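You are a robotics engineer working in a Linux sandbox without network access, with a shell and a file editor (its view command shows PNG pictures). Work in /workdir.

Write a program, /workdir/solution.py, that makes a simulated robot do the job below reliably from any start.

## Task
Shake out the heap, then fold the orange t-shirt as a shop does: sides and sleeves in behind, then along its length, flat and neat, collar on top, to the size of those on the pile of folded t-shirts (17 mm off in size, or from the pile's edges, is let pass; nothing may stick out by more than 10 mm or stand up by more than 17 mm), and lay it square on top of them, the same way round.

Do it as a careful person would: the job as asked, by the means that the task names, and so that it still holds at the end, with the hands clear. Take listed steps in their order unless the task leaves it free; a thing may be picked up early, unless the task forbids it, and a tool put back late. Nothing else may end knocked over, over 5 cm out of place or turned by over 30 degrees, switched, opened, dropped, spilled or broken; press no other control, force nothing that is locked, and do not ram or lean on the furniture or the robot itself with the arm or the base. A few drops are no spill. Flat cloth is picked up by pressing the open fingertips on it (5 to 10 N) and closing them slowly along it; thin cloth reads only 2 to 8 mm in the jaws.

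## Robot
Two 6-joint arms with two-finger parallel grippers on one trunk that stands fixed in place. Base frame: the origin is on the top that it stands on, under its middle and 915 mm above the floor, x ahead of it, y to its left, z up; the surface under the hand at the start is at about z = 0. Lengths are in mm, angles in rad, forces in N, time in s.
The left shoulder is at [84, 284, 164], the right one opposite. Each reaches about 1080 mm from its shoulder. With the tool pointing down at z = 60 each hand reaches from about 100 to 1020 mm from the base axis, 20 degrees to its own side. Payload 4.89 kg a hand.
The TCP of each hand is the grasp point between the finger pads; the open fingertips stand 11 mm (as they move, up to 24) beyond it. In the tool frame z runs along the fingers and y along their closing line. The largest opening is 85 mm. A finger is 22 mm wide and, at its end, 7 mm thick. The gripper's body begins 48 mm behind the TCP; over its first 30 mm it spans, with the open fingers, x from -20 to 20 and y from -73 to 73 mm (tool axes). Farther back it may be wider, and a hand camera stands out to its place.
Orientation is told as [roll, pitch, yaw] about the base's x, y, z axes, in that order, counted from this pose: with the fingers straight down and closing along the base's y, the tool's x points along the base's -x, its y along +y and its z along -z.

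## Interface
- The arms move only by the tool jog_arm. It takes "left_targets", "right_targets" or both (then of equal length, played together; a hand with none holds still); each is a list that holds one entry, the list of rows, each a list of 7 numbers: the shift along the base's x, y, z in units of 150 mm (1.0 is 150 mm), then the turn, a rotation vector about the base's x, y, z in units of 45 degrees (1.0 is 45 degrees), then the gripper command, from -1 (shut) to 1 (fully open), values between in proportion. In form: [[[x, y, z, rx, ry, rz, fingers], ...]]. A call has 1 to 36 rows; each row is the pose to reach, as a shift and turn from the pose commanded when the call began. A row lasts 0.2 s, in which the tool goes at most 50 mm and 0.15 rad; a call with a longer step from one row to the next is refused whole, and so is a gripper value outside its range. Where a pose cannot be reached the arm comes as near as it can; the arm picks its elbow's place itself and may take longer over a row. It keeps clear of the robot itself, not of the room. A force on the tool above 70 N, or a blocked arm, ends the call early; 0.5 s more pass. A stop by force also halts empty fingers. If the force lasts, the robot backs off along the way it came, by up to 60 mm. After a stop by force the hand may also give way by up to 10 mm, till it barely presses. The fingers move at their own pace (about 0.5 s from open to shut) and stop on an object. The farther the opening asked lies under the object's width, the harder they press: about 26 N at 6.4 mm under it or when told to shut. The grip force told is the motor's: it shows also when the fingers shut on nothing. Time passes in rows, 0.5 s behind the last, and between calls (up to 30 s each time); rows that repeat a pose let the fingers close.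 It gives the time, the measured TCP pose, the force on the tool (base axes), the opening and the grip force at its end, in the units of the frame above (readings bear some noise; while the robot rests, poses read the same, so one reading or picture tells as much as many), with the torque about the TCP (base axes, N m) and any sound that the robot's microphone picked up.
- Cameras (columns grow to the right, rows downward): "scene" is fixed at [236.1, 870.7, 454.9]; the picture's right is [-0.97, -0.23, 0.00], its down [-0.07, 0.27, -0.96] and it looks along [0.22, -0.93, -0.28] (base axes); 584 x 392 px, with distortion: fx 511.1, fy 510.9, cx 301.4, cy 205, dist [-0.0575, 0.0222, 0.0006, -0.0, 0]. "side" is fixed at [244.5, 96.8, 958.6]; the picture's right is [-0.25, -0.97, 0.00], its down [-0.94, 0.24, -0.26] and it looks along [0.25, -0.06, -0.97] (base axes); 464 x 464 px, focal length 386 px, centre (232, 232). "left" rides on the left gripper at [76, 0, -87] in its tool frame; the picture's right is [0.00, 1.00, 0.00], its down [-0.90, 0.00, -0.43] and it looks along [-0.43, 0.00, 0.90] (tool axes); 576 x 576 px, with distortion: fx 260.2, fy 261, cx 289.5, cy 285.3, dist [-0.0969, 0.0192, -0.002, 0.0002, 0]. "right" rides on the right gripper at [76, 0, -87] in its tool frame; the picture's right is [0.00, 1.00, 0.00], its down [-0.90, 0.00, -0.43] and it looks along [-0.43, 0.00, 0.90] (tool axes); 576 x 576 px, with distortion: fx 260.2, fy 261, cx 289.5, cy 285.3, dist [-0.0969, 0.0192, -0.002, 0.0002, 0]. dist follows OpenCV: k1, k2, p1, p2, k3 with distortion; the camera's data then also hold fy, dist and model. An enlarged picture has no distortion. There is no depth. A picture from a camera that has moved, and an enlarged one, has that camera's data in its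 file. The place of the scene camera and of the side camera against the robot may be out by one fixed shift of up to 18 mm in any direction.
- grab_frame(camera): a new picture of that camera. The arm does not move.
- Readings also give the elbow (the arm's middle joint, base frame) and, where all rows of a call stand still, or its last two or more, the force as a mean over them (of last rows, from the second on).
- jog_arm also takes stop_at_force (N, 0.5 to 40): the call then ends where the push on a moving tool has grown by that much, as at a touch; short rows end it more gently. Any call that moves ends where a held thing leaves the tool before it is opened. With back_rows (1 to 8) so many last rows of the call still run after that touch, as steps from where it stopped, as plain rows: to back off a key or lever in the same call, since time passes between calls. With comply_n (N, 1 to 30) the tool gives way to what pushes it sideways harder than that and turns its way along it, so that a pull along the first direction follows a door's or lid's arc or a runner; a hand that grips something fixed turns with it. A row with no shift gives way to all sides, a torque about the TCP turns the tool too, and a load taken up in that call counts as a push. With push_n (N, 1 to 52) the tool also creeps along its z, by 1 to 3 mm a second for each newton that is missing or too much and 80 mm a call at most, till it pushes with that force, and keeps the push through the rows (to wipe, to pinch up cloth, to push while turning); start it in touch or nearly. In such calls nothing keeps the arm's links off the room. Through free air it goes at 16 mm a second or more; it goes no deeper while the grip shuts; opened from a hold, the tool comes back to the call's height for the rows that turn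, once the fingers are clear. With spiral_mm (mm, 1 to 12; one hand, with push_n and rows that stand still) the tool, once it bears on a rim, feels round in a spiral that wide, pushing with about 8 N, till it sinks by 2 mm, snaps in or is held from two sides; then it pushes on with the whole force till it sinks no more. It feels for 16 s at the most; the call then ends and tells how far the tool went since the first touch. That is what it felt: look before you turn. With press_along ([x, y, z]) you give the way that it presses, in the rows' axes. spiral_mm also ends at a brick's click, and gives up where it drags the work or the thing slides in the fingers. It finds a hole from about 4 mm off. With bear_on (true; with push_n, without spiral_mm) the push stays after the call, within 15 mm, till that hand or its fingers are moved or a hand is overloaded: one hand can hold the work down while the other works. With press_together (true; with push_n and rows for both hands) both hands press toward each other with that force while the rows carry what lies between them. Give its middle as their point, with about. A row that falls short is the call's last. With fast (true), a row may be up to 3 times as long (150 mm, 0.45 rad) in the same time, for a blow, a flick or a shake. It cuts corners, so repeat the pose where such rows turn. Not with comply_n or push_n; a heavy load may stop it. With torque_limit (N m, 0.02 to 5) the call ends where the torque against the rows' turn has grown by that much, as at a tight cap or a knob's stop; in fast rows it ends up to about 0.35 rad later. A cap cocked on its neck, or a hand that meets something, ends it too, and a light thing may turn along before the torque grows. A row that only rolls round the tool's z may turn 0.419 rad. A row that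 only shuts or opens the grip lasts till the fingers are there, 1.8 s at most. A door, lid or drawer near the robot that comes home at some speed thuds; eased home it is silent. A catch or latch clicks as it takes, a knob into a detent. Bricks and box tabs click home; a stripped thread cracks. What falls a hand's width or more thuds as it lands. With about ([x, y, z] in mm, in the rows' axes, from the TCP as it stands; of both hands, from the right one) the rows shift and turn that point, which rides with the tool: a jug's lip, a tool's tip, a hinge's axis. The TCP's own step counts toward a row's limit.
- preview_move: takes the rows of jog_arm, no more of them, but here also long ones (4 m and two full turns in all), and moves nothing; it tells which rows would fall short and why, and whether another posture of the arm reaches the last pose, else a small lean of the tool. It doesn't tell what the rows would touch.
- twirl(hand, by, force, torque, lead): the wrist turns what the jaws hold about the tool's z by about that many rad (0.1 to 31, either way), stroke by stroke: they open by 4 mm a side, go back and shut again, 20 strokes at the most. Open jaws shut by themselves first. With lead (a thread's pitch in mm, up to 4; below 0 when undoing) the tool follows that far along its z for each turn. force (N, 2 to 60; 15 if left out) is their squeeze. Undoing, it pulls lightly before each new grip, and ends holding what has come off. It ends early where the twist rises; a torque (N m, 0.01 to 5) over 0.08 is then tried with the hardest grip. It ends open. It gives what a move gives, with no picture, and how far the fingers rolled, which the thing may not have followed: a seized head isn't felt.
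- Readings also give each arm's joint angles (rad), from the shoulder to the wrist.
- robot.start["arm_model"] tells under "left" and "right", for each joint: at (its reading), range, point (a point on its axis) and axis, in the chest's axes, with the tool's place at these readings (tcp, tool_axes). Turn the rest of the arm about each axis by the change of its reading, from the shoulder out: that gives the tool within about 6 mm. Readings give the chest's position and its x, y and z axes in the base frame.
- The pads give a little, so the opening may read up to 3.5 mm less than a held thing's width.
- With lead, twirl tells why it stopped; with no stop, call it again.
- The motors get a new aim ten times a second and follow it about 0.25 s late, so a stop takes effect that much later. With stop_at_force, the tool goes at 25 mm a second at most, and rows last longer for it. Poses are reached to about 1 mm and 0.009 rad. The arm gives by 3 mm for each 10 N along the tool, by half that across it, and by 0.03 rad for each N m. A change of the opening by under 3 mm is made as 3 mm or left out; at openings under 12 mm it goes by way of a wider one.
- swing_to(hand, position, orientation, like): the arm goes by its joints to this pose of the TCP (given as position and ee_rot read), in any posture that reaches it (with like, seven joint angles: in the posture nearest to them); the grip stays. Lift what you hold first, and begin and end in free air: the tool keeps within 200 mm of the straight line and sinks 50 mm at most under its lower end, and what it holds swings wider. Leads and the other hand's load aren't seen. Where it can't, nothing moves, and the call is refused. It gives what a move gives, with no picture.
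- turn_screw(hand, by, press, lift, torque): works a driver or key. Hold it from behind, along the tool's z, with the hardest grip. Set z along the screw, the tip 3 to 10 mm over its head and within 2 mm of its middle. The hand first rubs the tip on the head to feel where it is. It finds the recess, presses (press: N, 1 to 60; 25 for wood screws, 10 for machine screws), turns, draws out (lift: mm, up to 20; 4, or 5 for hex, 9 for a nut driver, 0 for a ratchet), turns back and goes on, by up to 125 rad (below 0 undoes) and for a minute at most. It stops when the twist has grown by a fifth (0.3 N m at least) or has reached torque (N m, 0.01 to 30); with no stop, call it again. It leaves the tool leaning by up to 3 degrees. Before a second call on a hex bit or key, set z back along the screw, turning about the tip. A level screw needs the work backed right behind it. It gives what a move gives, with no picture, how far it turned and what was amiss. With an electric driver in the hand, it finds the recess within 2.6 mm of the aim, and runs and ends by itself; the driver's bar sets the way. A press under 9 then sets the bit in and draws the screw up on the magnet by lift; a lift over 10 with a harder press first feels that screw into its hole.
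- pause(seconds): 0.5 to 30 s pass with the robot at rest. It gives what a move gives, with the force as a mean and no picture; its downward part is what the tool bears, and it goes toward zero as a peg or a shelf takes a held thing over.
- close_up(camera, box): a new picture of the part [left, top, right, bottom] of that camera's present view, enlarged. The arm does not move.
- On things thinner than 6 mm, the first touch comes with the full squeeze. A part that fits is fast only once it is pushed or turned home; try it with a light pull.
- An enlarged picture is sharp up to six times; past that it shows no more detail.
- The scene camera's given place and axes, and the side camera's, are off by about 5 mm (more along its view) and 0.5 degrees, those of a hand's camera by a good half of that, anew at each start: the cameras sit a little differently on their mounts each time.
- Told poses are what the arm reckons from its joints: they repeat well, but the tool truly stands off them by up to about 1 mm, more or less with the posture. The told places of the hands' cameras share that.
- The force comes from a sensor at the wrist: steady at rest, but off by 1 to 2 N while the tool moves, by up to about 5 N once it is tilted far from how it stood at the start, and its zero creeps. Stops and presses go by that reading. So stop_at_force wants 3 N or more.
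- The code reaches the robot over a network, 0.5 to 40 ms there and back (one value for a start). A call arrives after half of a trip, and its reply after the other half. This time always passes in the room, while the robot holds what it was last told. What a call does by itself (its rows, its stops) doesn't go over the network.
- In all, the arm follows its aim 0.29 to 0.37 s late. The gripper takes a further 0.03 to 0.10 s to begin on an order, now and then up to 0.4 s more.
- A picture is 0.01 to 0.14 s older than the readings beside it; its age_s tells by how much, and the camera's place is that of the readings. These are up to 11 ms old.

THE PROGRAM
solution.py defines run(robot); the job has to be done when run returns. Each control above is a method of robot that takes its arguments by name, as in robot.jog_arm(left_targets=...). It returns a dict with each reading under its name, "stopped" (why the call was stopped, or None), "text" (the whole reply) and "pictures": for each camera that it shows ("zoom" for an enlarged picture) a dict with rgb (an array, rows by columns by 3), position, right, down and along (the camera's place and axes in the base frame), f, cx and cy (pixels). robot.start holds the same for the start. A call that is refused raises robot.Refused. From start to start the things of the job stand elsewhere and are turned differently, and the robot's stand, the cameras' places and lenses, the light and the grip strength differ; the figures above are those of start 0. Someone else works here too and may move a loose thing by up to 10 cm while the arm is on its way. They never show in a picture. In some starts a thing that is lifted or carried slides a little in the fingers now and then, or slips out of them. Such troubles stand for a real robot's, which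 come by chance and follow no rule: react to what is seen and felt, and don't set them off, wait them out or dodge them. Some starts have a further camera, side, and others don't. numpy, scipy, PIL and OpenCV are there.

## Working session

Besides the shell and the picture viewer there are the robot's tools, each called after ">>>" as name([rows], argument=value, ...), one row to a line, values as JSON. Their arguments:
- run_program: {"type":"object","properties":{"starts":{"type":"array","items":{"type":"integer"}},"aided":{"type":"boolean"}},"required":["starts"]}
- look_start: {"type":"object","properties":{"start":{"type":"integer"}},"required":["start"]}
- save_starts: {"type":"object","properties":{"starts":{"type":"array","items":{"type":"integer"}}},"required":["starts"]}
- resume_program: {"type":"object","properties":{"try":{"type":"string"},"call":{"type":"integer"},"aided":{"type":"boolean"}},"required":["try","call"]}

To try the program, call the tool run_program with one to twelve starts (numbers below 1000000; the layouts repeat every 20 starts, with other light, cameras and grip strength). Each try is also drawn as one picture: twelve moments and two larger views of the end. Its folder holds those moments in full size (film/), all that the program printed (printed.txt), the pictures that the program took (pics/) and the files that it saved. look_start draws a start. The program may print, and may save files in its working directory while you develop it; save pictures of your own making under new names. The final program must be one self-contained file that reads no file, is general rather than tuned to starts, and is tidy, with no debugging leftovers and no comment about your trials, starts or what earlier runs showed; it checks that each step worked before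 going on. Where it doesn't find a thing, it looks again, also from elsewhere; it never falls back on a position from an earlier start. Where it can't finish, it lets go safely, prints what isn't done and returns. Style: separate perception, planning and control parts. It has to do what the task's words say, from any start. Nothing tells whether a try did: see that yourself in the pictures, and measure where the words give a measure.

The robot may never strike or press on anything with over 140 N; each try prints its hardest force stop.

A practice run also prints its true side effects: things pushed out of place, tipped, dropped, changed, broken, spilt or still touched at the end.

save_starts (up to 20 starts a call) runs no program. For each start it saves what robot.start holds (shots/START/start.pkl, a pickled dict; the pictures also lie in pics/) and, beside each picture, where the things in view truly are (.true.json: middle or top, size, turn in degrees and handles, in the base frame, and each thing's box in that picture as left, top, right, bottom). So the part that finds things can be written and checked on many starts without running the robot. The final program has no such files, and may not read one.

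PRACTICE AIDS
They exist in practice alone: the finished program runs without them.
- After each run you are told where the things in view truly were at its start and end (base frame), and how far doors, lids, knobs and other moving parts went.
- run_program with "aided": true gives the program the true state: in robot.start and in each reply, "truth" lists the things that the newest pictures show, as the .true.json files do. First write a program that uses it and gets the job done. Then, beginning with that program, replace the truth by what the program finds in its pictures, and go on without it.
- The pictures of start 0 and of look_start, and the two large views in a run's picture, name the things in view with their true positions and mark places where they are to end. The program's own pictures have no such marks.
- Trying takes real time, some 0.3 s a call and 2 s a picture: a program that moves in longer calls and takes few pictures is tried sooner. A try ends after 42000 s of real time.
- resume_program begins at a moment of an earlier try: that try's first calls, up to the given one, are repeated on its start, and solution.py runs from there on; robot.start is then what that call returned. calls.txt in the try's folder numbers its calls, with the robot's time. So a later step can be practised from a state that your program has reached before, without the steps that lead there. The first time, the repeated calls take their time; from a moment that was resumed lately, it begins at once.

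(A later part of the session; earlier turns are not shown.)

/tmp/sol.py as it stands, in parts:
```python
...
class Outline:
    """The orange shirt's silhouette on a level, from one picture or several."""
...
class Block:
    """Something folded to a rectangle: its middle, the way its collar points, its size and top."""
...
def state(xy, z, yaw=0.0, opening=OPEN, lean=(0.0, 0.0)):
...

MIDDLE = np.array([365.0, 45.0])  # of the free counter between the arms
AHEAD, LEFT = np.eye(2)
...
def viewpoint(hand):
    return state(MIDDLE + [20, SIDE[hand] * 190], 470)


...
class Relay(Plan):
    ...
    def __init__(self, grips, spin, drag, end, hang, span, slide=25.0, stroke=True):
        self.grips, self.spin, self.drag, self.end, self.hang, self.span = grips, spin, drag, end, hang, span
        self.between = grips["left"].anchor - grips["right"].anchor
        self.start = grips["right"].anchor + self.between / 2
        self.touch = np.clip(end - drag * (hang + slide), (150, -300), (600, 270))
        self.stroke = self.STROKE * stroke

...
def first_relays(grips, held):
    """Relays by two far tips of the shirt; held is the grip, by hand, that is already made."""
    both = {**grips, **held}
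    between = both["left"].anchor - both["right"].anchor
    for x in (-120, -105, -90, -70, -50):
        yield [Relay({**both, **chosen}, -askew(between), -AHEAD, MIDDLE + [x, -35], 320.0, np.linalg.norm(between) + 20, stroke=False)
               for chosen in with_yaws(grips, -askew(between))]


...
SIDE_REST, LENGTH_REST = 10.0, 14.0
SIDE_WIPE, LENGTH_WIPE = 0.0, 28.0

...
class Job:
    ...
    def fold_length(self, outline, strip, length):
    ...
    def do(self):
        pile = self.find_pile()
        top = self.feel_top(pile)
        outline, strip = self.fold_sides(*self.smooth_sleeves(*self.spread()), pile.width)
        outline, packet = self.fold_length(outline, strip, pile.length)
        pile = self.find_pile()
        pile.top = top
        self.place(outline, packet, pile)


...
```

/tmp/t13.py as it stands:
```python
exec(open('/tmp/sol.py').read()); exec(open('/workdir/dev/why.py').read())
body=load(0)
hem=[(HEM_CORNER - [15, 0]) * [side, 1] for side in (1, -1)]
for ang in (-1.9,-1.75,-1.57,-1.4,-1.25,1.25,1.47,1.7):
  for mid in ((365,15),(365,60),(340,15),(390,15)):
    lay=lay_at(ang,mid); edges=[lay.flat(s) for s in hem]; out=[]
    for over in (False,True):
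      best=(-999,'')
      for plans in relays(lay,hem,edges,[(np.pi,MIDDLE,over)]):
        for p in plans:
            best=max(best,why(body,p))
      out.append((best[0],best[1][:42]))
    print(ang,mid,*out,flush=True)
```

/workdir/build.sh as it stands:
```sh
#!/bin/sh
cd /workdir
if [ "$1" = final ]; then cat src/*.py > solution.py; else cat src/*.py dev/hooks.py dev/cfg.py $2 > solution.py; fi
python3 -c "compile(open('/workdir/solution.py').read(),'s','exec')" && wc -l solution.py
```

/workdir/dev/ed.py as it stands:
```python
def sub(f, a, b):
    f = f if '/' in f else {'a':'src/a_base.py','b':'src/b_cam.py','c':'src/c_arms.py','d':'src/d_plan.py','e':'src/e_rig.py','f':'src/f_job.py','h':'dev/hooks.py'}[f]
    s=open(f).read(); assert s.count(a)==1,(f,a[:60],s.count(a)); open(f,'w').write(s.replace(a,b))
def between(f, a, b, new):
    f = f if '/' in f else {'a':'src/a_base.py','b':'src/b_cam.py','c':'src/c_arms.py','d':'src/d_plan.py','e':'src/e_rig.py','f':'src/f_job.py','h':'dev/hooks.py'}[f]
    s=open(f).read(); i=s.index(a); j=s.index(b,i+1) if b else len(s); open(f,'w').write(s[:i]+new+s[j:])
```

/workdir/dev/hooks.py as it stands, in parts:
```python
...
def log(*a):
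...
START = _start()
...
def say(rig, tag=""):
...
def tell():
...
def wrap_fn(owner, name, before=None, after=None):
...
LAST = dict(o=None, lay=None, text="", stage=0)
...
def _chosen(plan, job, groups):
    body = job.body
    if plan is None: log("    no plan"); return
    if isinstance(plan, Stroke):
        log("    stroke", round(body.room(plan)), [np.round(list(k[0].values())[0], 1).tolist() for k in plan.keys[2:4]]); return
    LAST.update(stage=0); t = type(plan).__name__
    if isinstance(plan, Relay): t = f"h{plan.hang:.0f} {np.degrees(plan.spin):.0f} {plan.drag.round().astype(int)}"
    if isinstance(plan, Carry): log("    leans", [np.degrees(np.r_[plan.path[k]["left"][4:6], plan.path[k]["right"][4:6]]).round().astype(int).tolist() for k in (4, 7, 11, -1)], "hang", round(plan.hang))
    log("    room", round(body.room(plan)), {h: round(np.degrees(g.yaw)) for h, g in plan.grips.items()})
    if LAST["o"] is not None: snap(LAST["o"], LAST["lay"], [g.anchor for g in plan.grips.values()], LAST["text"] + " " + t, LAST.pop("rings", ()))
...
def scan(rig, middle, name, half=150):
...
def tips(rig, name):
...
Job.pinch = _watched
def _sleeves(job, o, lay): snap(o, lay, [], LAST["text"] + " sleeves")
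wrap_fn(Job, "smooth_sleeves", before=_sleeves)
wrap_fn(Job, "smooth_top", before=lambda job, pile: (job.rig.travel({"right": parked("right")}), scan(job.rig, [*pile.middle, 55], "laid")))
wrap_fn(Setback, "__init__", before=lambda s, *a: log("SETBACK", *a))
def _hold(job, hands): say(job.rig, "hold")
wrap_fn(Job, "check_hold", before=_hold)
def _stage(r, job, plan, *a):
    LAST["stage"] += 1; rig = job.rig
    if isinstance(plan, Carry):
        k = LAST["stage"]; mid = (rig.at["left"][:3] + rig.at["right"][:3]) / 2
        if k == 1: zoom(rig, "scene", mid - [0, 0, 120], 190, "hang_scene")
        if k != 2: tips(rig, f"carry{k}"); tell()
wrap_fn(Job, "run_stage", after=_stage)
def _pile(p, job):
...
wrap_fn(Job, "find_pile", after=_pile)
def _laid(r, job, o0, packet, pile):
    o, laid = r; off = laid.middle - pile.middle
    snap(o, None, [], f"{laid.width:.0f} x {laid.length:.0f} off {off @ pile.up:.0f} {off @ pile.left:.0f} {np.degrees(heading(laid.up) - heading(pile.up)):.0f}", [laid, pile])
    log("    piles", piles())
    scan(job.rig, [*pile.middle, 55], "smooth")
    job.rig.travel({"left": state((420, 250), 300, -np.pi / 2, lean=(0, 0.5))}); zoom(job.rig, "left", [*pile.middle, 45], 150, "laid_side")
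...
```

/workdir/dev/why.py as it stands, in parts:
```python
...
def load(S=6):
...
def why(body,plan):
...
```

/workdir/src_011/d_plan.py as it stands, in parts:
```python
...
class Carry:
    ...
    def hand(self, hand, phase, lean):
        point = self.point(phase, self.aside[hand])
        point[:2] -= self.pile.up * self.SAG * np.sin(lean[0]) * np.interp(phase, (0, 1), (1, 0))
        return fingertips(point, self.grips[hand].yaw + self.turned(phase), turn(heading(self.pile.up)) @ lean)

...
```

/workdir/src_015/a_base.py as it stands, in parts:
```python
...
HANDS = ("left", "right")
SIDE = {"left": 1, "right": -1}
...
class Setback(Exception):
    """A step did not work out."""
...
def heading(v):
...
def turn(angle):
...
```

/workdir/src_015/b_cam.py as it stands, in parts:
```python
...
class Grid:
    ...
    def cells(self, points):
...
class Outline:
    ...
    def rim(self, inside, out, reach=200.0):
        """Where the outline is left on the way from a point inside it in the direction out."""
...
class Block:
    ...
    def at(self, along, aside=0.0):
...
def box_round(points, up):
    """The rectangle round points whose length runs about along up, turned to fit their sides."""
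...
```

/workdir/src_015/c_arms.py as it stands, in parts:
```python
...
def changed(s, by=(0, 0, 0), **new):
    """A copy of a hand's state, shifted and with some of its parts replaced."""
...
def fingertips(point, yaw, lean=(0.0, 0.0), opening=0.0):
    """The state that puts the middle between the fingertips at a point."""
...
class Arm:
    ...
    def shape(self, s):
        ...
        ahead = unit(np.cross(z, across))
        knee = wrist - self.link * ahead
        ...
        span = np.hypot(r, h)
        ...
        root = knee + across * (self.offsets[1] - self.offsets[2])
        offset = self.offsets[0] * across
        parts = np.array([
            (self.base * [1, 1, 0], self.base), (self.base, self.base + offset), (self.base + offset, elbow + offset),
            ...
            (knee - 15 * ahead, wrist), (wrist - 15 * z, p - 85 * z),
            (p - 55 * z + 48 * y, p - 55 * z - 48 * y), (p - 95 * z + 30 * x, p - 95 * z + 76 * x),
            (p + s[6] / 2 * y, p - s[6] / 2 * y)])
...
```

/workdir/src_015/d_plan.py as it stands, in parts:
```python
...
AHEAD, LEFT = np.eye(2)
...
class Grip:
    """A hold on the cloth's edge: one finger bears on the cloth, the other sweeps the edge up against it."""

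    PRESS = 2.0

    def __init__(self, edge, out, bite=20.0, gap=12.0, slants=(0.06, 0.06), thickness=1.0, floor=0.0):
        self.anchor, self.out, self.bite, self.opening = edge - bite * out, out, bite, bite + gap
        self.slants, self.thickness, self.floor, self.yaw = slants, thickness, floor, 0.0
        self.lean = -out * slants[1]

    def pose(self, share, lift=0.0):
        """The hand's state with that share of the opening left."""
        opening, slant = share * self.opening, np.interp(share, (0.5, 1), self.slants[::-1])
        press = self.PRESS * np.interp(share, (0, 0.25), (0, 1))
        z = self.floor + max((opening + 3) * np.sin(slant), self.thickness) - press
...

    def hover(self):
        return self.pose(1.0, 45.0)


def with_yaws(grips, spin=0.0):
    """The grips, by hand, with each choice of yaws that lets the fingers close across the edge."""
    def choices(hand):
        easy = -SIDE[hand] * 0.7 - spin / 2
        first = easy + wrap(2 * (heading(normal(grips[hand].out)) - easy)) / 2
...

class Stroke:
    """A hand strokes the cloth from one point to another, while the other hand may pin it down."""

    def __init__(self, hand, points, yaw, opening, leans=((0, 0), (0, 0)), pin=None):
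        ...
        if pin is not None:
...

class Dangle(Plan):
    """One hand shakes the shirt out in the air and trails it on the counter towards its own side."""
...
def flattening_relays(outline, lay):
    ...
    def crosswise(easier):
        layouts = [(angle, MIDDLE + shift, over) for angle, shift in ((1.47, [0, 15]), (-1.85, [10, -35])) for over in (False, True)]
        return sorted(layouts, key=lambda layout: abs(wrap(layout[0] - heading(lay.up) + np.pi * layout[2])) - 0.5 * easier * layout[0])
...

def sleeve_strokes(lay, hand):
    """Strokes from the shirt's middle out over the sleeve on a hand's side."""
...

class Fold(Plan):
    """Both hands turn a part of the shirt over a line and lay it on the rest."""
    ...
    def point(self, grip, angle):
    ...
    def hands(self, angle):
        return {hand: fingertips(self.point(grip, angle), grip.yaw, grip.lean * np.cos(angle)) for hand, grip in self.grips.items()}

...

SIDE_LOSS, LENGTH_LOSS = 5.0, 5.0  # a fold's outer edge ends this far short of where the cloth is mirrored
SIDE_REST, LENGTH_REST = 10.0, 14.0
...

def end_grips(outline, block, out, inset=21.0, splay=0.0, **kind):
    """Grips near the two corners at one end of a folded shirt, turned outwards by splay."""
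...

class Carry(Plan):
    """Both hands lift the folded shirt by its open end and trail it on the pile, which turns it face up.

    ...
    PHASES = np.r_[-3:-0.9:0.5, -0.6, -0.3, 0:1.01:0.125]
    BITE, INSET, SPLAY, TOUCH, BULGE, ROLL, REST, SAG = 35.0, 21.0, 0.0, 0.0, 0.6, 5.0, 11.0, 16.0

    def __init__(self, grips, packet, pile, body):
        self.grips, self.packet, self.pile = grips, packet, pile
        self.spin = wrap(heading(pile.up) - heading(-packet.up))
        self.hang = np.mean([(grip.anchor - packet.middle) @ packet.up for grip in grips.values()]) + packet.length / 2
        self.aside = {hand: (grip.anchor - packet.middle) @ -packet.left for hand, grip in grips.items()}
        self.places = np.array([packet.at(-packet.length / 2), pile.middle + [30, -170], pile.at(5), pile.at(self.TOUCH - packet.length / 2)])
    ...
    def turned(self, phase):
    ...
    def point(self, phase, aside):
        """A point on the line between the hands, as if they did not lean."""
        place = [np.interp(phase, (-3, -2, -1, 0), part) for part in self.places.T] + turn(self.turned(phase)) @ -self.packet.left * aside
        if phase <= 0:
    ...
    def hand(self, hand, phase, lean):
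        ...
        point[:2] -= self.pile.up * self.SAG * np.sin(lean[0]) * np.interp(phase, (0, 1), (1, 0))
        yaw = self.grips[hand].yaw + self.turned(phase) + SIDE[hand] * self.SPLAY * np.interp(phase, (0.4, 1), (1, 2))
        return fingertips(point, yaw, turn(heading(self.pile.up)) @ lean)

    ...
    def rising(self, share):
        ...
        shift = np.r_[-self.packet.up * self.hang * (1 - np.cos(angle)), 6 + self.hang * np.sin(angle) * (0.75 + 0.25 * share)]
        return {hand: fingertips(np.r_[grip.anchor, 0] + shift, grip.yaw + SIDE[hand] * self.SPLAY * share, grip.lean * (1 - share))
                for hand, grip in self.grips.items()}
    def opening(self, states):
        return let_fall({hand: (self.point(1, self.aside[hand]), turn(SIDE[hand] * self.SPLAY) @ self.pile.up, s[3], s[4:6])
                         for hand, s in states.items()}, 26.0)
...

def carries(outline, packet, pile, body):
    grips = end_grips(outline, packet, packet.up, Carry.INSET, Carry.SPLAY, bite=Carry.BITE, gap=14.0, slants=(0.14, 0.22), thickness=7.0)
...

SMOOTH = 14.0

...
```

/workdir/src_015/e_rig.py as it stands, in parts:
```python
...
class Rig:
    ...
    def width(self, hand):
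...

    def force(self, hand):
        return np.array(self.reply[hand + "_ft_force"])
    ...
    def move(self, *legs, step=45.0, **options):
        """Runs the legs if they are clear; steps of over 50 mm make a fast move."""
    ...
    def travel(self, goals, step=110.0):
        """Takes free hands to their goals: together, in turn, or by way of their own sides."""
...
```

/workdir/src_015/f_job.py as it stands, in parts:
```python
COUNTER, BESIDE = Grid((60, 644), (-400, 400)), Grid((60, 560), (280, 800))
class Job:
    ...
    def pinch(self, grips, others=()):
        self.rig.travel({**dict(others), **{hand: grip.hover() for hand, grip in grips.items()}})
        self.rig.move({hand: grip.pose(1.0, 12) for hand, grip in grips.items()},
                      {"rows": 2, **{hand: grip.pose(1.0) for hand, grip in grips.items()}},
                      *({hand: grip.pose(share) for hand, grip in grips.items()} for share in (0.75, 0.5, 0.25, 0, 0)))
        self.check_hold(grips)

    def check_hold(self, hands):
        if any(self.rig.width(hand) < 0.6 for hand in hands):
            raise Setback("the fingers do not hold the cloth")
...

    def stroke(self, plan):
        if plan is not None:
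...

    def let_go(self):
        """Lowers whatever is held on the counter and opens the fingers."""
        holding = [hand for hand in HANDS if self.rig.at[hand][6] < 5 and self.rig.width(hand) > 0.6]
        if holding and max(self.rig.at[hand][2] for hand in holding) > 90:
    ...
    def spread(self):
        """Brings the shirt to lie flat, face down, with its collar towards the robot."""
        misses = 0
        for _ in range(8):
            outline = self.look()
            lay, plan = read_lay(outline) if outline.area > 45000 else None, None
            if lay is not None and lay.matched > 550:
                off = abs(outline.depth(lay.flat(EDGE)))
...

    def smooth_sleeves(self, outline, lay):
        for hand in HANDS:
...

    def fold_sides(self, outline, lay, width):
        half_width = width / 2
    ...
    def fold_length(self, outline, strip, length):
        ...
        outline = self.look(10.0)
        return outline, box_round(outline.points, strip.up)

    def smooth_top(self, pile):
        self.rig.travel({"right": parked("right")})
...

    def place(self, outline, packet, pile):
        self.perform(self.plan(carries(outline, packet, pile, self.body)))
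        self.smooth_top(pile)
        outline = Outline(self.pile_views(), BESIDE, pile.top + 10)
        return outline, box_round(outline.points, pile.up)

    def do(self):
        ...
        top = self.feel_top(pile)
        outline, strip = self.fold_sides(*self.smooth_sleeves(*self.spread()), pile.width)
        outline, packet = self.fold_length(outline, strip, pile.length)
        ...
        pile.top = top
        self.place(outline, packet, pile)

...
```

View /tmp/m.png

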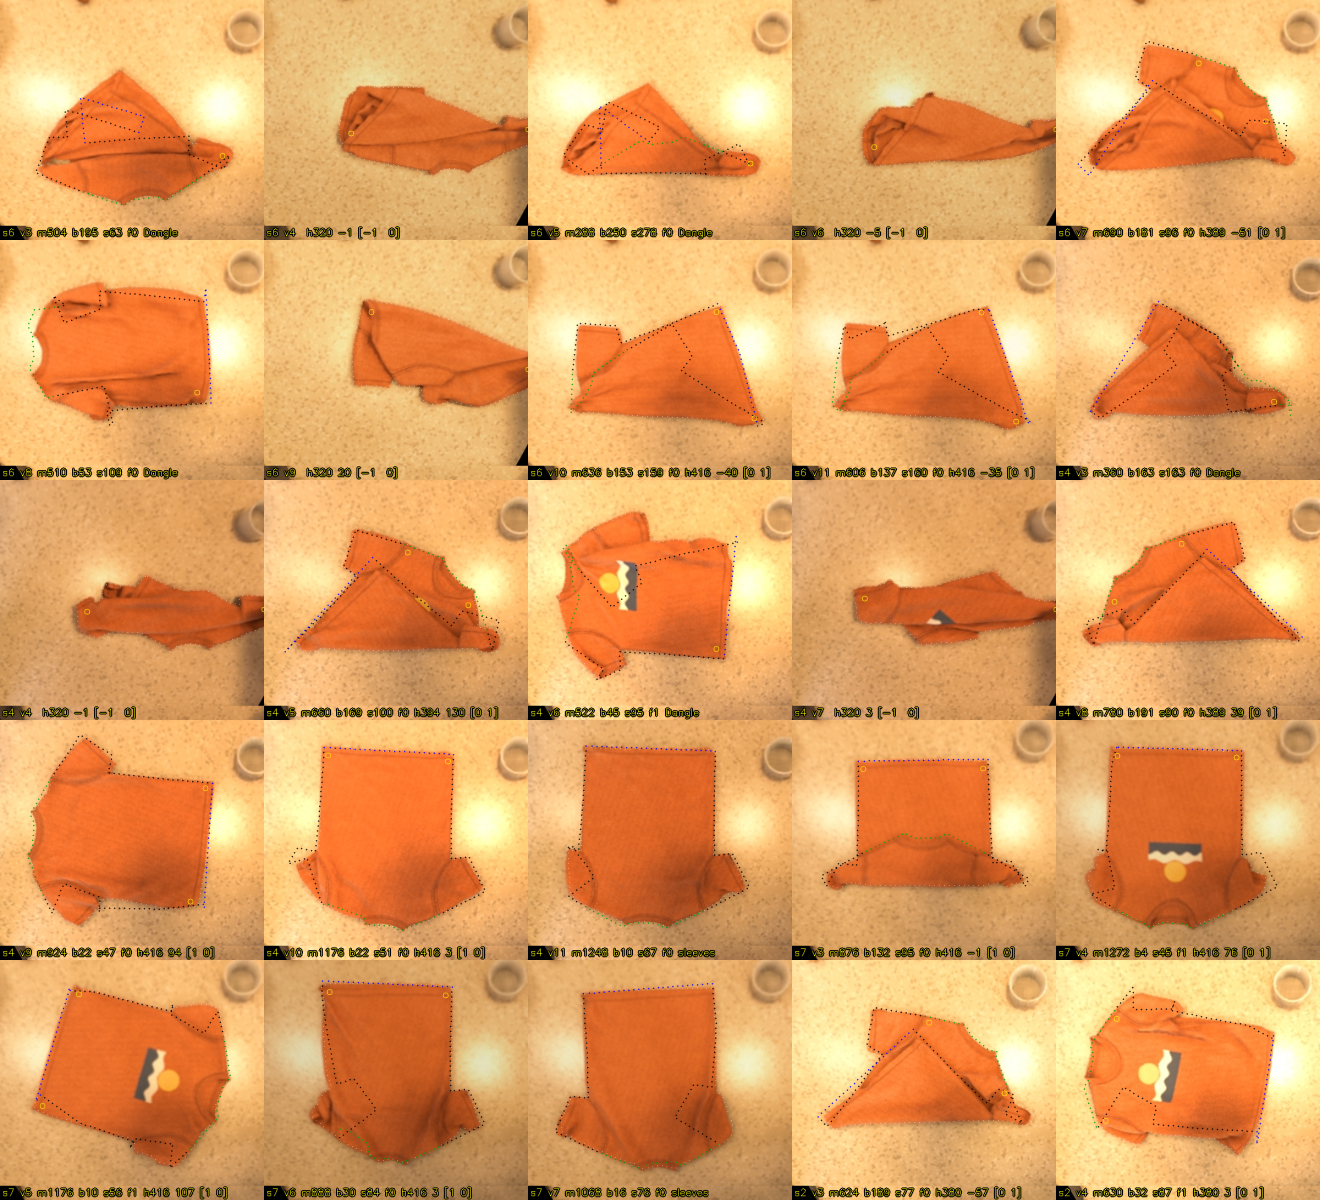

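```bash
cd /workdir && python3 - <<'E'
exec(open('/workdir/dev/ed.py').read())
import re
def cut(f,a,b):
    p={'d':'src/d_plan.py','f':'src/f_job.py','h':'dev/hooks.py'}[f]; s=open(p).read(); i=s.index(a); j=s.index(b,i) if b else len(s)
    open(p,'w').write(s[:i]+s[j:])
cut('d','class Stroke:','class Dangle')
cut('d','def sleeve_strokes','class Fold')
cut('d','SMOOTH = 14.0',None)
cut('f','    def stroke(self','    def let_go')
cut('f','    def smooth_sleeves','    def fold_sides')
cut('f','    def smooth_top','    def place')
sub('f',"        self.smooth_top(pile)\n","")
sub('f',"*self.smooth_sleeves(*self.spread())","*self.spread()")
cut('h','    if isinstance(plan, Stroke):','    LAST.update(stage=0)')
cut('h','def _sleeves','wrap_fn(Setback')
sub('h','scan(job.rig, [*pile.middle, 55], "smooth")','scan(job.rig, [*pile.middle, 55], "laid")')
# length fold
cut('d','def end_grips','class Carry')
sub('d','class Carry(Plan):','''def shoulder_corners(outline, block, inset=14.0):
    """Points on the shoulders of a folded shirt, next to its sides, by hand."""
    corners = {}
    for hand in HANDS:
        aside = block.left * np.sign(block.left @ LEFT) * SIDE[hand]
        corners[hand] = outline.rim(outline.rim(block.at(block.length / 2 - 55), aside) - aside * inset, block.up)
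    return corners


LENGTH_RISE, LENGTH_BITE = 0.7, 32.0


def length_folds(outline, strip, length):
    """Folds of the collar's half on the hem's half."""
    level = strip.at(strip.length / 2 - length - LENGTH_LOSS) @ strip.up
    grips = {hand: Grip(corner, strip.up, LENGTH_BITE, 14.0, (0.08, 0.12), 3.0) for hand, corner in shoulder_corners(outline, strip).items()}
    yield [Fold(chosen, strip.up, level, LENGTH_REST, LENGTH_RISE, LENGTH_WIPE) for chosen in with_yaws(grips)]


class Carry(Plan):''')
sub('d',"SIDE_LOSS, LENGTH_LOSS = 5.0, 5.0","SIDE_LOSS, LENGTH_LOSS = 5.0, 4.0")
sub('d',"trail it on the pile, which turns it face up.","trail it on the pile.")
sub('d',"BITE, INSET, SPLAY, TOUCH, BULGE, ROLL, REST, SAG = 35.0, 21.0, 0.0, 0.0, 0.6, 5.0, 11.0, 16.0","BITE, SLANTS, THICK, TOUCH, BULGE, ROLL, REST, SAG = 22.0, (0.14, 0.22), 7.0, 0.0, 0.7, 5.0, 11.0, 16.0")
sub('d',"heading(-packet.up))","heading(packet.up))")
sub('d',"@ -packet.left for hand","@ packet.left for hand")
sub('d',"@ -self.packet.left * aside","@ self.packet.left * aside")
sub('d',"""        yaw = self.grips[hand].yaw + self.turned(phase) + SIDE[hand] * self.SPLAY * np.interp(phase, (0.4, 1), (1, 2))
        return fingertips(point, yaw, turn""","""        return fingertips(point, self.grips[hand].yaw + self.turned(phase), turn""")
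sub('d',"grip.yaw + SIDE[hand] * self.SPLAY * share, grip.lean","grip.yaw, grip.lean")
sub('d',"turn(SIDE[hand] * self.SPLAY) @ self.pile.up, s[3]","self.pile.up, s[3]")
s=open('src/d_plan.py').read(); i=s.index('def carries(')
open('src/d_plan.py','w').write(s[:i]+'''def carries(outline, packet, hem, pile, body):
    """Carries by the shoulders and the hem under them, which lies at a point."""
    grips = {hand: Grip(corner, packet.up, np.clip((corner - hem) @ packet.up, 0, 22) + Carry.BITE, 14.0, Carry.SLANTS, Carry.THICK)
             for hand, corner in shoulder_corners(outline, packet).items()}
    yield (Carry(chosen, packet, pile, body) for chosen in with_yaws(grips))
''')
sub('f',"return outline, box_round(outline.points, strip.up)","return outline, box_round(outline.points, -strip.up)")
sub('f',"def place(self, outline, packet, pile):","def place(self, outline, packet, hem, pile):")
sub('f',"carries(outline, packet, pile,","carries(outline, packet, hem, pile,")
sub('f',"self.place(outline, packet, pile)","self.place(outline, packet, strip.at(-strip.length / 2), pile)")
sub('h',"def _laid(r, job, o0, packet, pile):","def _laid(r, job, o0, packet, hem, pile):")
sub('f',"        return outline, box_round(outline.points, pile.up)","        hull = cv2.convexHull(outline.points.astype(np.float32))\n        inside = cv2.fillConvexPoly(np.zeros(BESIDE.shape, np.uint8), np.rint(BESIDE.cells(hull[:, 0]))[:, ::-1].astype(np.int32), 1)\n        return outline, box_round(BESIDE.points[inside > 0], pile.up)")
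# spread
sub('f',"lay.matched > 550:","lay.matched > np.interp(outline.area, (100000, 115000), (550, 400)):")
sub('f',"for _ in range(8):","for _ in range(9):")
sub('f',"""        self.rig.travel({**dict(others), **{hand: grip.hover() for hand, grip in grips.items()}})
        self.rig.move({hand: grip.pose(1.0, 12) for hand, grip in grips.items()},
                      {"rows": 2, **{hand: grip.pose(1.0) for hand, grip in grips.items()}},
                      *({hand: grip.pose(share) for hand, grip in grips.items()} for share in (0.75, 0.5, 0.25, 0, 0)))
        self.check_hold(grips)
""","""        \"\"\"Makes the grips; a hand that closes on nothing tries again, deeper and firmer.\"\"\"
        self.rig.travel({**dict(others), **{hand: grip.hover() for hand, grip in grips.items()}})
        for _ in range(3):
            self.rig.move({hand: grip.pose(1.0, 12) for hand, grip in grips.items()},
                          {"rows": 2, **{hand: grip.pose(1.0) for hand, grip in grips.items()}},
                          *({hand: grip.pose(share) for hand, grip in grips.items()} for share in (0.75, 0.5, 0.25, 0, 0)))
            grips = {hand: grip.firmer() for hand, grip in grips.items() if not self.rig.holds(hand)}
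            if not grips:
                return
            self.rig.move({"rows": 2, **{hand: changed(self.rig.at[hand], (0, 0, 25)) for hand in grips}},
                          {"rows": 3, **{hand: grip.pose(1.0, 25) for hand, grip in grips.items()}})
        raise Setback("the fingers do not get hold of the cloth")
""")
sub('f',"if any(self.rig.width(hand) < 0.6 for hand in hands):","if not all(map(self.rig.holds, hands)):")
sub('f',"if self.rig.at[hand][6] < 5 and self.rig.width(hand) > 0.6]","if self.rig.holds(hand)]")
sub('e',"    def force(self, hand):","    def holds(self, hand):\n        return self.at[hand][6] < 5 and self.width(hand) > 0.6\n\n    def force(self, hand):")
sub('d',"    PRESS = 2.0\n\n    def __init__(self, edge","    def __init__(self, edge")
sub('d',"        self.lean = -out * slants[1]\n","        self.lean, self.press = -out * slants[1], 2.0\n")
sub('d',"press = self.PRESS * np.interp","press = self.press * np.interp")
sub('d',"    def hover(self):\n        return self.pose(1.0, 45.0)\n","""    def hover(self):
        return self.pose(1.0, 45.0)

    def firmer(self):
        grip = copy.copy(self)
        grip.anchor, grip.opening, grip.press = self.anchor - 8 * self.out, self.opening + 10, self.press + 1
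        return grip
""")
sub('h',"wrap_fn(Job, \"check_hold\", before=_hold)","wrap_fn(Job, \"check_hold\", before=_hold)\nwrap_fn(Job, \"pinch\", after=lambda r, job, *a: say(job.rig, \"pinched\"))\nwrap_fn(Grip, \"firmer\", before=lambda g: log(\"SETBACK-retry grip\"))")
E
cat > dev/cfg.py <<'E'
_L = [0, 2, 4, 7, 9, 15, 5, 10, 11, 16, 6, 13]
_K = _L.index(START) if START in _L else START % 12
LENGTH_RISE = (0.75, 0.45, 0.28)[_K % 3]
LENGTH_WIPE = (0.0, 24.0)[_K // 3 % 2]
LENGTH_REST = (16.0, 22.0)[_K // 6]
Carry.BITE, Carry.SLANTS = ((22.0, (0.14, 0.22)), (17.0, (0.14, 0.22)), (22.0, (0.1, 0.12)), (27.0, (0.16, 0.22)))[_K % 4]
log("rise", LENGTH_RISE, "wipe", LENGTH_WIPE, "rest", LENGTH_REST, "bite", Carry.BITE, Carry.SLANTS)
E
python3 - <<'E'
s=open('/workdir/dev/hooks.py').read()
s=s.replace('''        if k != 2: tips(rig, f"carry{k}"); tell()
''','''        if k != 2: tips(rig, f"carry{k}"); tell()
''')
open('/workdir/dev/hooks.py','w').write(s)
s=open('/workdir/dev/mock.py').read()
print('mock ok')
E
./build.sh && for s in 4 16 2; do python3 dev/mock.py $s | tail -9; done
```

```text
mock ok
1255 solution.py
  v5 s4 v5 m1656 b3 s2 f0 side 1 93 Fold
    sides [95, 93, 93, 93, 93, 93] [158, 158, 162, 162, 200, 181]
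    room 45 {'left': 0, 'right': 0}
  v6 s4 v6  side -1 93 Fold
    widths [189, 185, 185, 185, 187, 187]
    no plan
SETBACK the arms cannot reach the shirt
Not done: the arms cannot reach the shirt
clock 84 calls 39 cpu 9
  v5 s16 v5 m1656 b3 s2 f0 side 1 93 Fold
    sides [95, 93, 93, 93, 93, 93] [158, 158, 162, 162, 200, 181]
    room 44 {'left': 0, 'right': 0}
  v6 s16 v6  side -1 93 Fold
    widths [189, 185, 185, 185, 187, 187]
    no plan
SETBACK the arms cannot reach the shirt
Not done: the arms cannot reach the shirt
clock 84 calls 39 cpu 10
  v5 s2 v5 m1656 b3 s2 f0 side 1 93 Fold
    sides [95, 93, 93, 93, 95, 93] [158, 158, 162, 162, 200, 181]
    room 45 {'left': 0, 'right': 0}
  v6 s2 v6  side -1 93 Fold
    widths [189, 185, 187, 187, 189, 187]
    no plan
SETBACK the arms cannot reach the shirt
Not done: the arms cannot reach the shirt
clock 84 calls 39 cpu 9
```

```bash
cd /workdir && cat src/*.py > /tmp/sol.py && cat > /tmp/t15.py <<'E'
exec(open('/tmp/sol.py').read()); exec(open('/workdir/dev/why.py').read())
class Box:
    def __init__(s,b): s.b=b
    def depth(s,P):
        d=np.asarray(P)-s.b.middle; a,l=d@s.b.up,d@s.b.left
        return np.minimum(np.minimum(s.b.length/2-np.clip(abs(l)-51,0,None)*0.48-a,a+s.b.length/2),s.b.width/2-abs(l))
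    rim=Outline.rim
body=load(0)
for mx in (365,350,335):
 for my in (30,60):
  for LENGTH_WIPE in (0,24):
    st=Block(np.array([mx,my*1.]),-AHEAD,186,436)
    print(mx,my,LENGTH_WIPE,max(why(body,p) for p in next(length_folds(Box(st),st,221))))
  pk=Block(np.array([mx+115.,my]),AHEAD,188,221); pile=Block(np.array([295.,510]),AHEAD,182,228,42)
  p=next(next(carries(Box(pk),pk,pk.at(85),pile,body))); print('   carry',why(body,p))
E
python3 /tmp/t15.py; grep -h -B1 -A1 "strip " runs/015_start{0,2,5,10}/log.txt | grep truth | cut -c1-120
```

```text
365 30 0 (37, 'left ahead row 12/15 [569. 110.  38.] yaw -90')
365 30 24 (13, 'left ahead row 13/16 [593. 110.  38.] yaw 90')
   carry (26, 'right far row 16/28 [210. 425. 234.] yaw 90')
365 60 0 (37, 'left ahead row 12/15 [569. 140.  38.] yaw -90')
365 60 24 (13, 'left ahead row 13/16 [593. 140.  38.] yaw 90')
   carry (26, 'right far row 16/28 [210. 425. 234.] yaw 90')
350 30 0 (51, 'right post row 0/15 [152. -50.  67.] yaw 90')
350 30 24 (28, 'left ahead row 13/16 [578. 110.  38.] yaw -90')
   carry (26, 'right far row 16/28 [210. 425. 234.] yaw 90')
350 60 0 (37, 'left near row 1/15 [152. 140.  22.] yaw -90')
350 60 24 (28, 'left ahead row 13/16 [578. 140.  38.] yaw -90')
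   carry (26, 'right far row 16/28 [210. 425. 234.] yaw 90')
335 30 0 (38, 'right post row 0/15 [137. -50.  67.] yaw 90')
335 30 24 (38, 'right post row 0/16 [137. -50.  67.] yaw 90')
   carry (26, 'right far row 16/28 [210. 425. 234.] yaw 90')
335 60 0 (26, 'right post row 0/15 [137. -20.  67.] yaw 90')
335 60 24 (26, 'right post row 0/16 [137. -20.  67.] yaw 90')
   carry (26, 'right far row 16/28 [210. 425. 234.] yaw 90')
    truth [[575, 85, 21], [572, -7, 15], [268, 39, 25], [243, 115, 16]] neck [155.0, 57.0, 2.0] open 0.51 top 39.0 hull 
    truth [[570, 95, 15], [562, -26, 11], [261, 42, 12], [255, -18, 14]] neck [149.0, 36.0, 2.0] open 0.58 top 37.0 hull
    truth [[577, 91, 11], [575, 1, 18], [241, 16, 28], [258, 119, 23]] neck [151.0, 48.0, 2.0] open 0.55 top 39.0 hull [
    truth [[581, 79, 23], [578, 10, 19], [224, 77, 23], [220, 38, 8]] neck [157.0, 34.0, 3.0] open 0.52 top 46.0 hull [[
```

```bash
cd /workdir && python3 - <<'E'
exec(open('/workdir/dev/ed.py').read())
sub('d',"MIDDLE = np.array([365.0, 45.0])","MIDDLE = np.array([353.0, 45.0])")
sub('d',"state(MIDDLE + [20, SIDE[hand] * 190], 470)","state(MIDDLE + [32, SIDE[hand] * 190], 470)")
sub('d',"(150, -300), (600, 270)","(135, -300), (600, 270)")
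sub('d',"for x in (-120, -105, -90, -70, -50):","for x in (-108, -93, -78, -58, -38):")
sub('d',"((1.47, [0, 15]), (-1.85, [10, -35]))","((1.47, [12, 15]), (-1.85, [22, -35]))")
sub('f',"self.fold_length(outline, strip, pile.length)","self.fold_length(outline, strip, pile.length - 7)")
sub('d',"SIDE_LOSS, LENGTH_LOSS = 5.0, 4.0","SIDE_LOSS, LENGTH_LOSS = 5.0, 10.0")
sub('d',"SIDE_WIPE, LENGTH_WIPE = 0.0, 28.0","SIDE_WIPE, LENGTH_WIPE = 0.0, 20.0")
E
sed -i 's/LENGTH_WIPE = (0.0, 24.0)/LENGTH_WIPE = (0.0, 20.0)/' dev/cfg.py
./build.sh && for s in 4 16 7; do python3 dev/mock.py $s | grep -E 'room|SETB|clock|no plan|v[0-9]' | tr '\n' ' ' | cut -c1-900; echo; done; cat src/*.py > /tmp/sol.py; sed -i 's/for mid in ((365,15),(365,60),(340,15),(390,15)):/for mid in ((375,10),(365,60)):/; s/for ang in (-1.9,-1.75,-1.57,-1.4,-1.25,1.25,1.47,1.7):/for ang in (-1.85,1.47,3.14):/' /tmp/t13.py; python3 /tmp/t13.py
```

```text
1255 solution.py
    room 57 {'right': -41}   v1 s4 v1  Dangle     room 16 {'left': 39, 'right': 0}   v2 s4 v2  h320 -2 [-1  0]     room 28 {'left': 54, 'right': 54}   v3 s4 v3 m840 b189 s39 f0 h380 -60 [0 1]     room 47 {'left': -6, 'right': -6}   v4 s4 v4 m1656 b3 s2 f1 h416 -84 [1 0]     room 17 {'left': 0, 'right': 0}   v5 s4 v5 m1656 b3 s2 f0 side 1 93 Fold     room 37 {'left': 0, 'right': 0}   v6 s4 v6  side -1 93 Fold     room 19 {'left': -90, 'right': 90}   v7 s4 v7 strip 186 x 436 ->228 Fold   v8 s4 v8 packet 186 x 234     room 19 {'left': -90, 'right': 90}   v9 s4 v9 187 x 236 off -1 0 2 clock 118 calls 56 cpu 20 

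    room 57 {'right': -41}   v1 s16 v1  Dangle     room 16 {'left': 39, 'right': 0}   v2 s16 v2  h320 -2 [-1  0]     room 27 {'left': 54, 'right': 54}   v3 s16 v3 m840 b189 s39 f0 h380 -60 [0 1]     room 47 {'left': -6, 'right': -6}   v4 s16 v4 m1656 b3 s2 f1 h416 -84 [1 0]     room 17 {'left': 0, 'right': 0}   v5 s16 v5 m1656 b3 s2 f0 side 1 93 Fold     room 36 {'left': 0, 'right': 0}   v6 s16 v6  side -1 93 Fold     no plan SETBACK the arms cannot reach the shirt clock 84 calls 39 cpu 8 

    room 57 {'right': -41}   v1 s7 v1  Dangle     room 16 {'left': 39, 'right': 0}   v2 s7 v2  h320 -2 [-1  0]     room 28 {'left': 54, 'right': 54}   v3 s7 v3 m840 b189 s39 f0 h380 -60 [0 1]     room 47 {'left': -6, 'right': -6}   v4 s7 v4 m1656 b3 s2 f1 h416 -84 [1 0]     room 17 {'left': 0, 'right': 0}   v5 s7 v5 m1656 b3 s2 f0 side 1 93 Fold     room 37 {'left': 0, 'right': 0}   v6 s7 v6  side -1 93 Fold     no plan SETBACK the arms cannot reach the shirt clock 84 calls 39 cpu 10 

-1.85 (375, 10) (37, 'left near row 1/39 [298. 256.  23.] yaw -1') (39, 'right post row 1/39 [298. 256.  23.] yaw -')
-1.85 (365, 60) (8, 'left near row 1/39 [288. 306.  23.] yaw 16') (19, 'right post row 1/39 [288. 306.  23.] yaw -')
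1.47 (375, 10) (14, 'right near row 1/39 [ 212. -190.   23.] ya') (45, 'arms (9, 1) row 0/39 [ 212. -190.   68.] [')
1.47 (365, 60) (47, 'left ahead row 36/39 [565. 188.  33.] yaw ') (47, 'left ahead row 36/39 [565. 188.  33.] yaw ')
3.14 (375, 10) (18, 'left ahead row 0/39 [591. 152.  68.] yaw 9') (-999, '')
3.14 (365, 60) (28, 'left ahead row 0/39 [581. 202.  68.] yaw 9') (-999, '')
```

```bash
cd /workdir && cat > /tmp/dbg.py <<'E'
exec(open('/workdir/dev/why.py').read())
def _d(o,st,L):
    print(st.middle,st.up,st.length,[why(load(0),p) for p in next(_lf(o,st,L))])
_lf=length_folds
wrap_fn(globals(),"length_folds",before=_d)
E
./build.sh dev /tmp/dbg.py; python3 dev/mock.py 16 | head -3
```

```text
1260 solution.py
rise 0.75 wipe 20.0 rest 22.0 bite 17.0 (0.14, 0.22)
pile [278. 533.] 21.4 186 235 32.0 []
    room 57 {'right': -41}Exception ignored on flushing sys.stdout:
BrokenPipeError: [Errno 32] Broken pipe
```

```bash
cd /workdir && python3 dev/mock.py 16 | grep -E '^\['
```

```text
[355.09432992  46.15386452] [-0.99999898  0.00142592] 436.0453512087002 [(0, 'right ahead row 13/16 [605. -34.  46.] yaw 90'), (0, 'right ahead row 13/16 [605. -34.  46.] yaw -90'), (0, 'right ahead row 13/16 [605. -34.  46.] yaw 90'), (-42, 'arms (9, 9) row 0/16 [158. 125.  67.] [156. -34.  67.]')]
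```

```bash
cd /workdir && python3 - <<'E'
exec(open('/workdir/dev/ed.py').read())
sub('c',"(p - 55 * z + 48 * y, p - 55 * z - 48 * y)","(p - 55 * z + knuckle, p - 55 * z - knuckle)")
sub('c',"        offset = self.offsets[0] * across\n","        offset, knuckle = self.offsets[0] * across, (38 + 0.12 * s[6]) * y\n")
sub('d',"    yield [Fold(chosen, strip.up, level, LENGTH_REST, LENGTH_RISE, LENGTH_WIPE) for chosen in with_yaws(grips)]",
"    for wipe in (LENGTH_WIPE, 0.0):\n        yield [Fold(chosen, strip.up, level, LENGTH_REST, LENGTH_RISE, wipe) for chosen in with_yaws(grips)]")
E
./build.sh && for s in 16 7 2; do python3 dev/mock.py $s | grep -E 'room|SETB|clock|no plan|v[0-9]' | tail -6| tr '\n' ' ' | cut -c1-900; echo; done
```

```text
1256 solution.py
    room 26 {'left': -90, 'right': 90}   v7 s16 v7 strip 186 x 436 ->228 Fold   v8 s16 v8 packet 186 x 234     room 18 {'left': -90, 'right': 90}   v9 s16 v9 187 x 239 off 0 -1 0 clock 119 calls 56 cpu 33 

    room 28 {'left': -90, 'right': 90}   v7 s7 v7 strip 186 x 436 ->227 Fold   v8 s7 v8 packet 186 x 234     room 24 {'left': -91, 'right': 89}   v9 s7 v9 187 x 234 off -1 -1 1 clock 117 calls 56 cpu 26 

    room 28 {'left': -90, 'right': 90}   v7 s2 v7 strip 186 x 436 ->226 Fold   v8 s2 v8 packet 186 x 234     room 16 {'left': -91, 'right': 89}   v9 s2 v9 187 x 235 off -1 0 1 clock 118 calls 56 cpu 24 
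```

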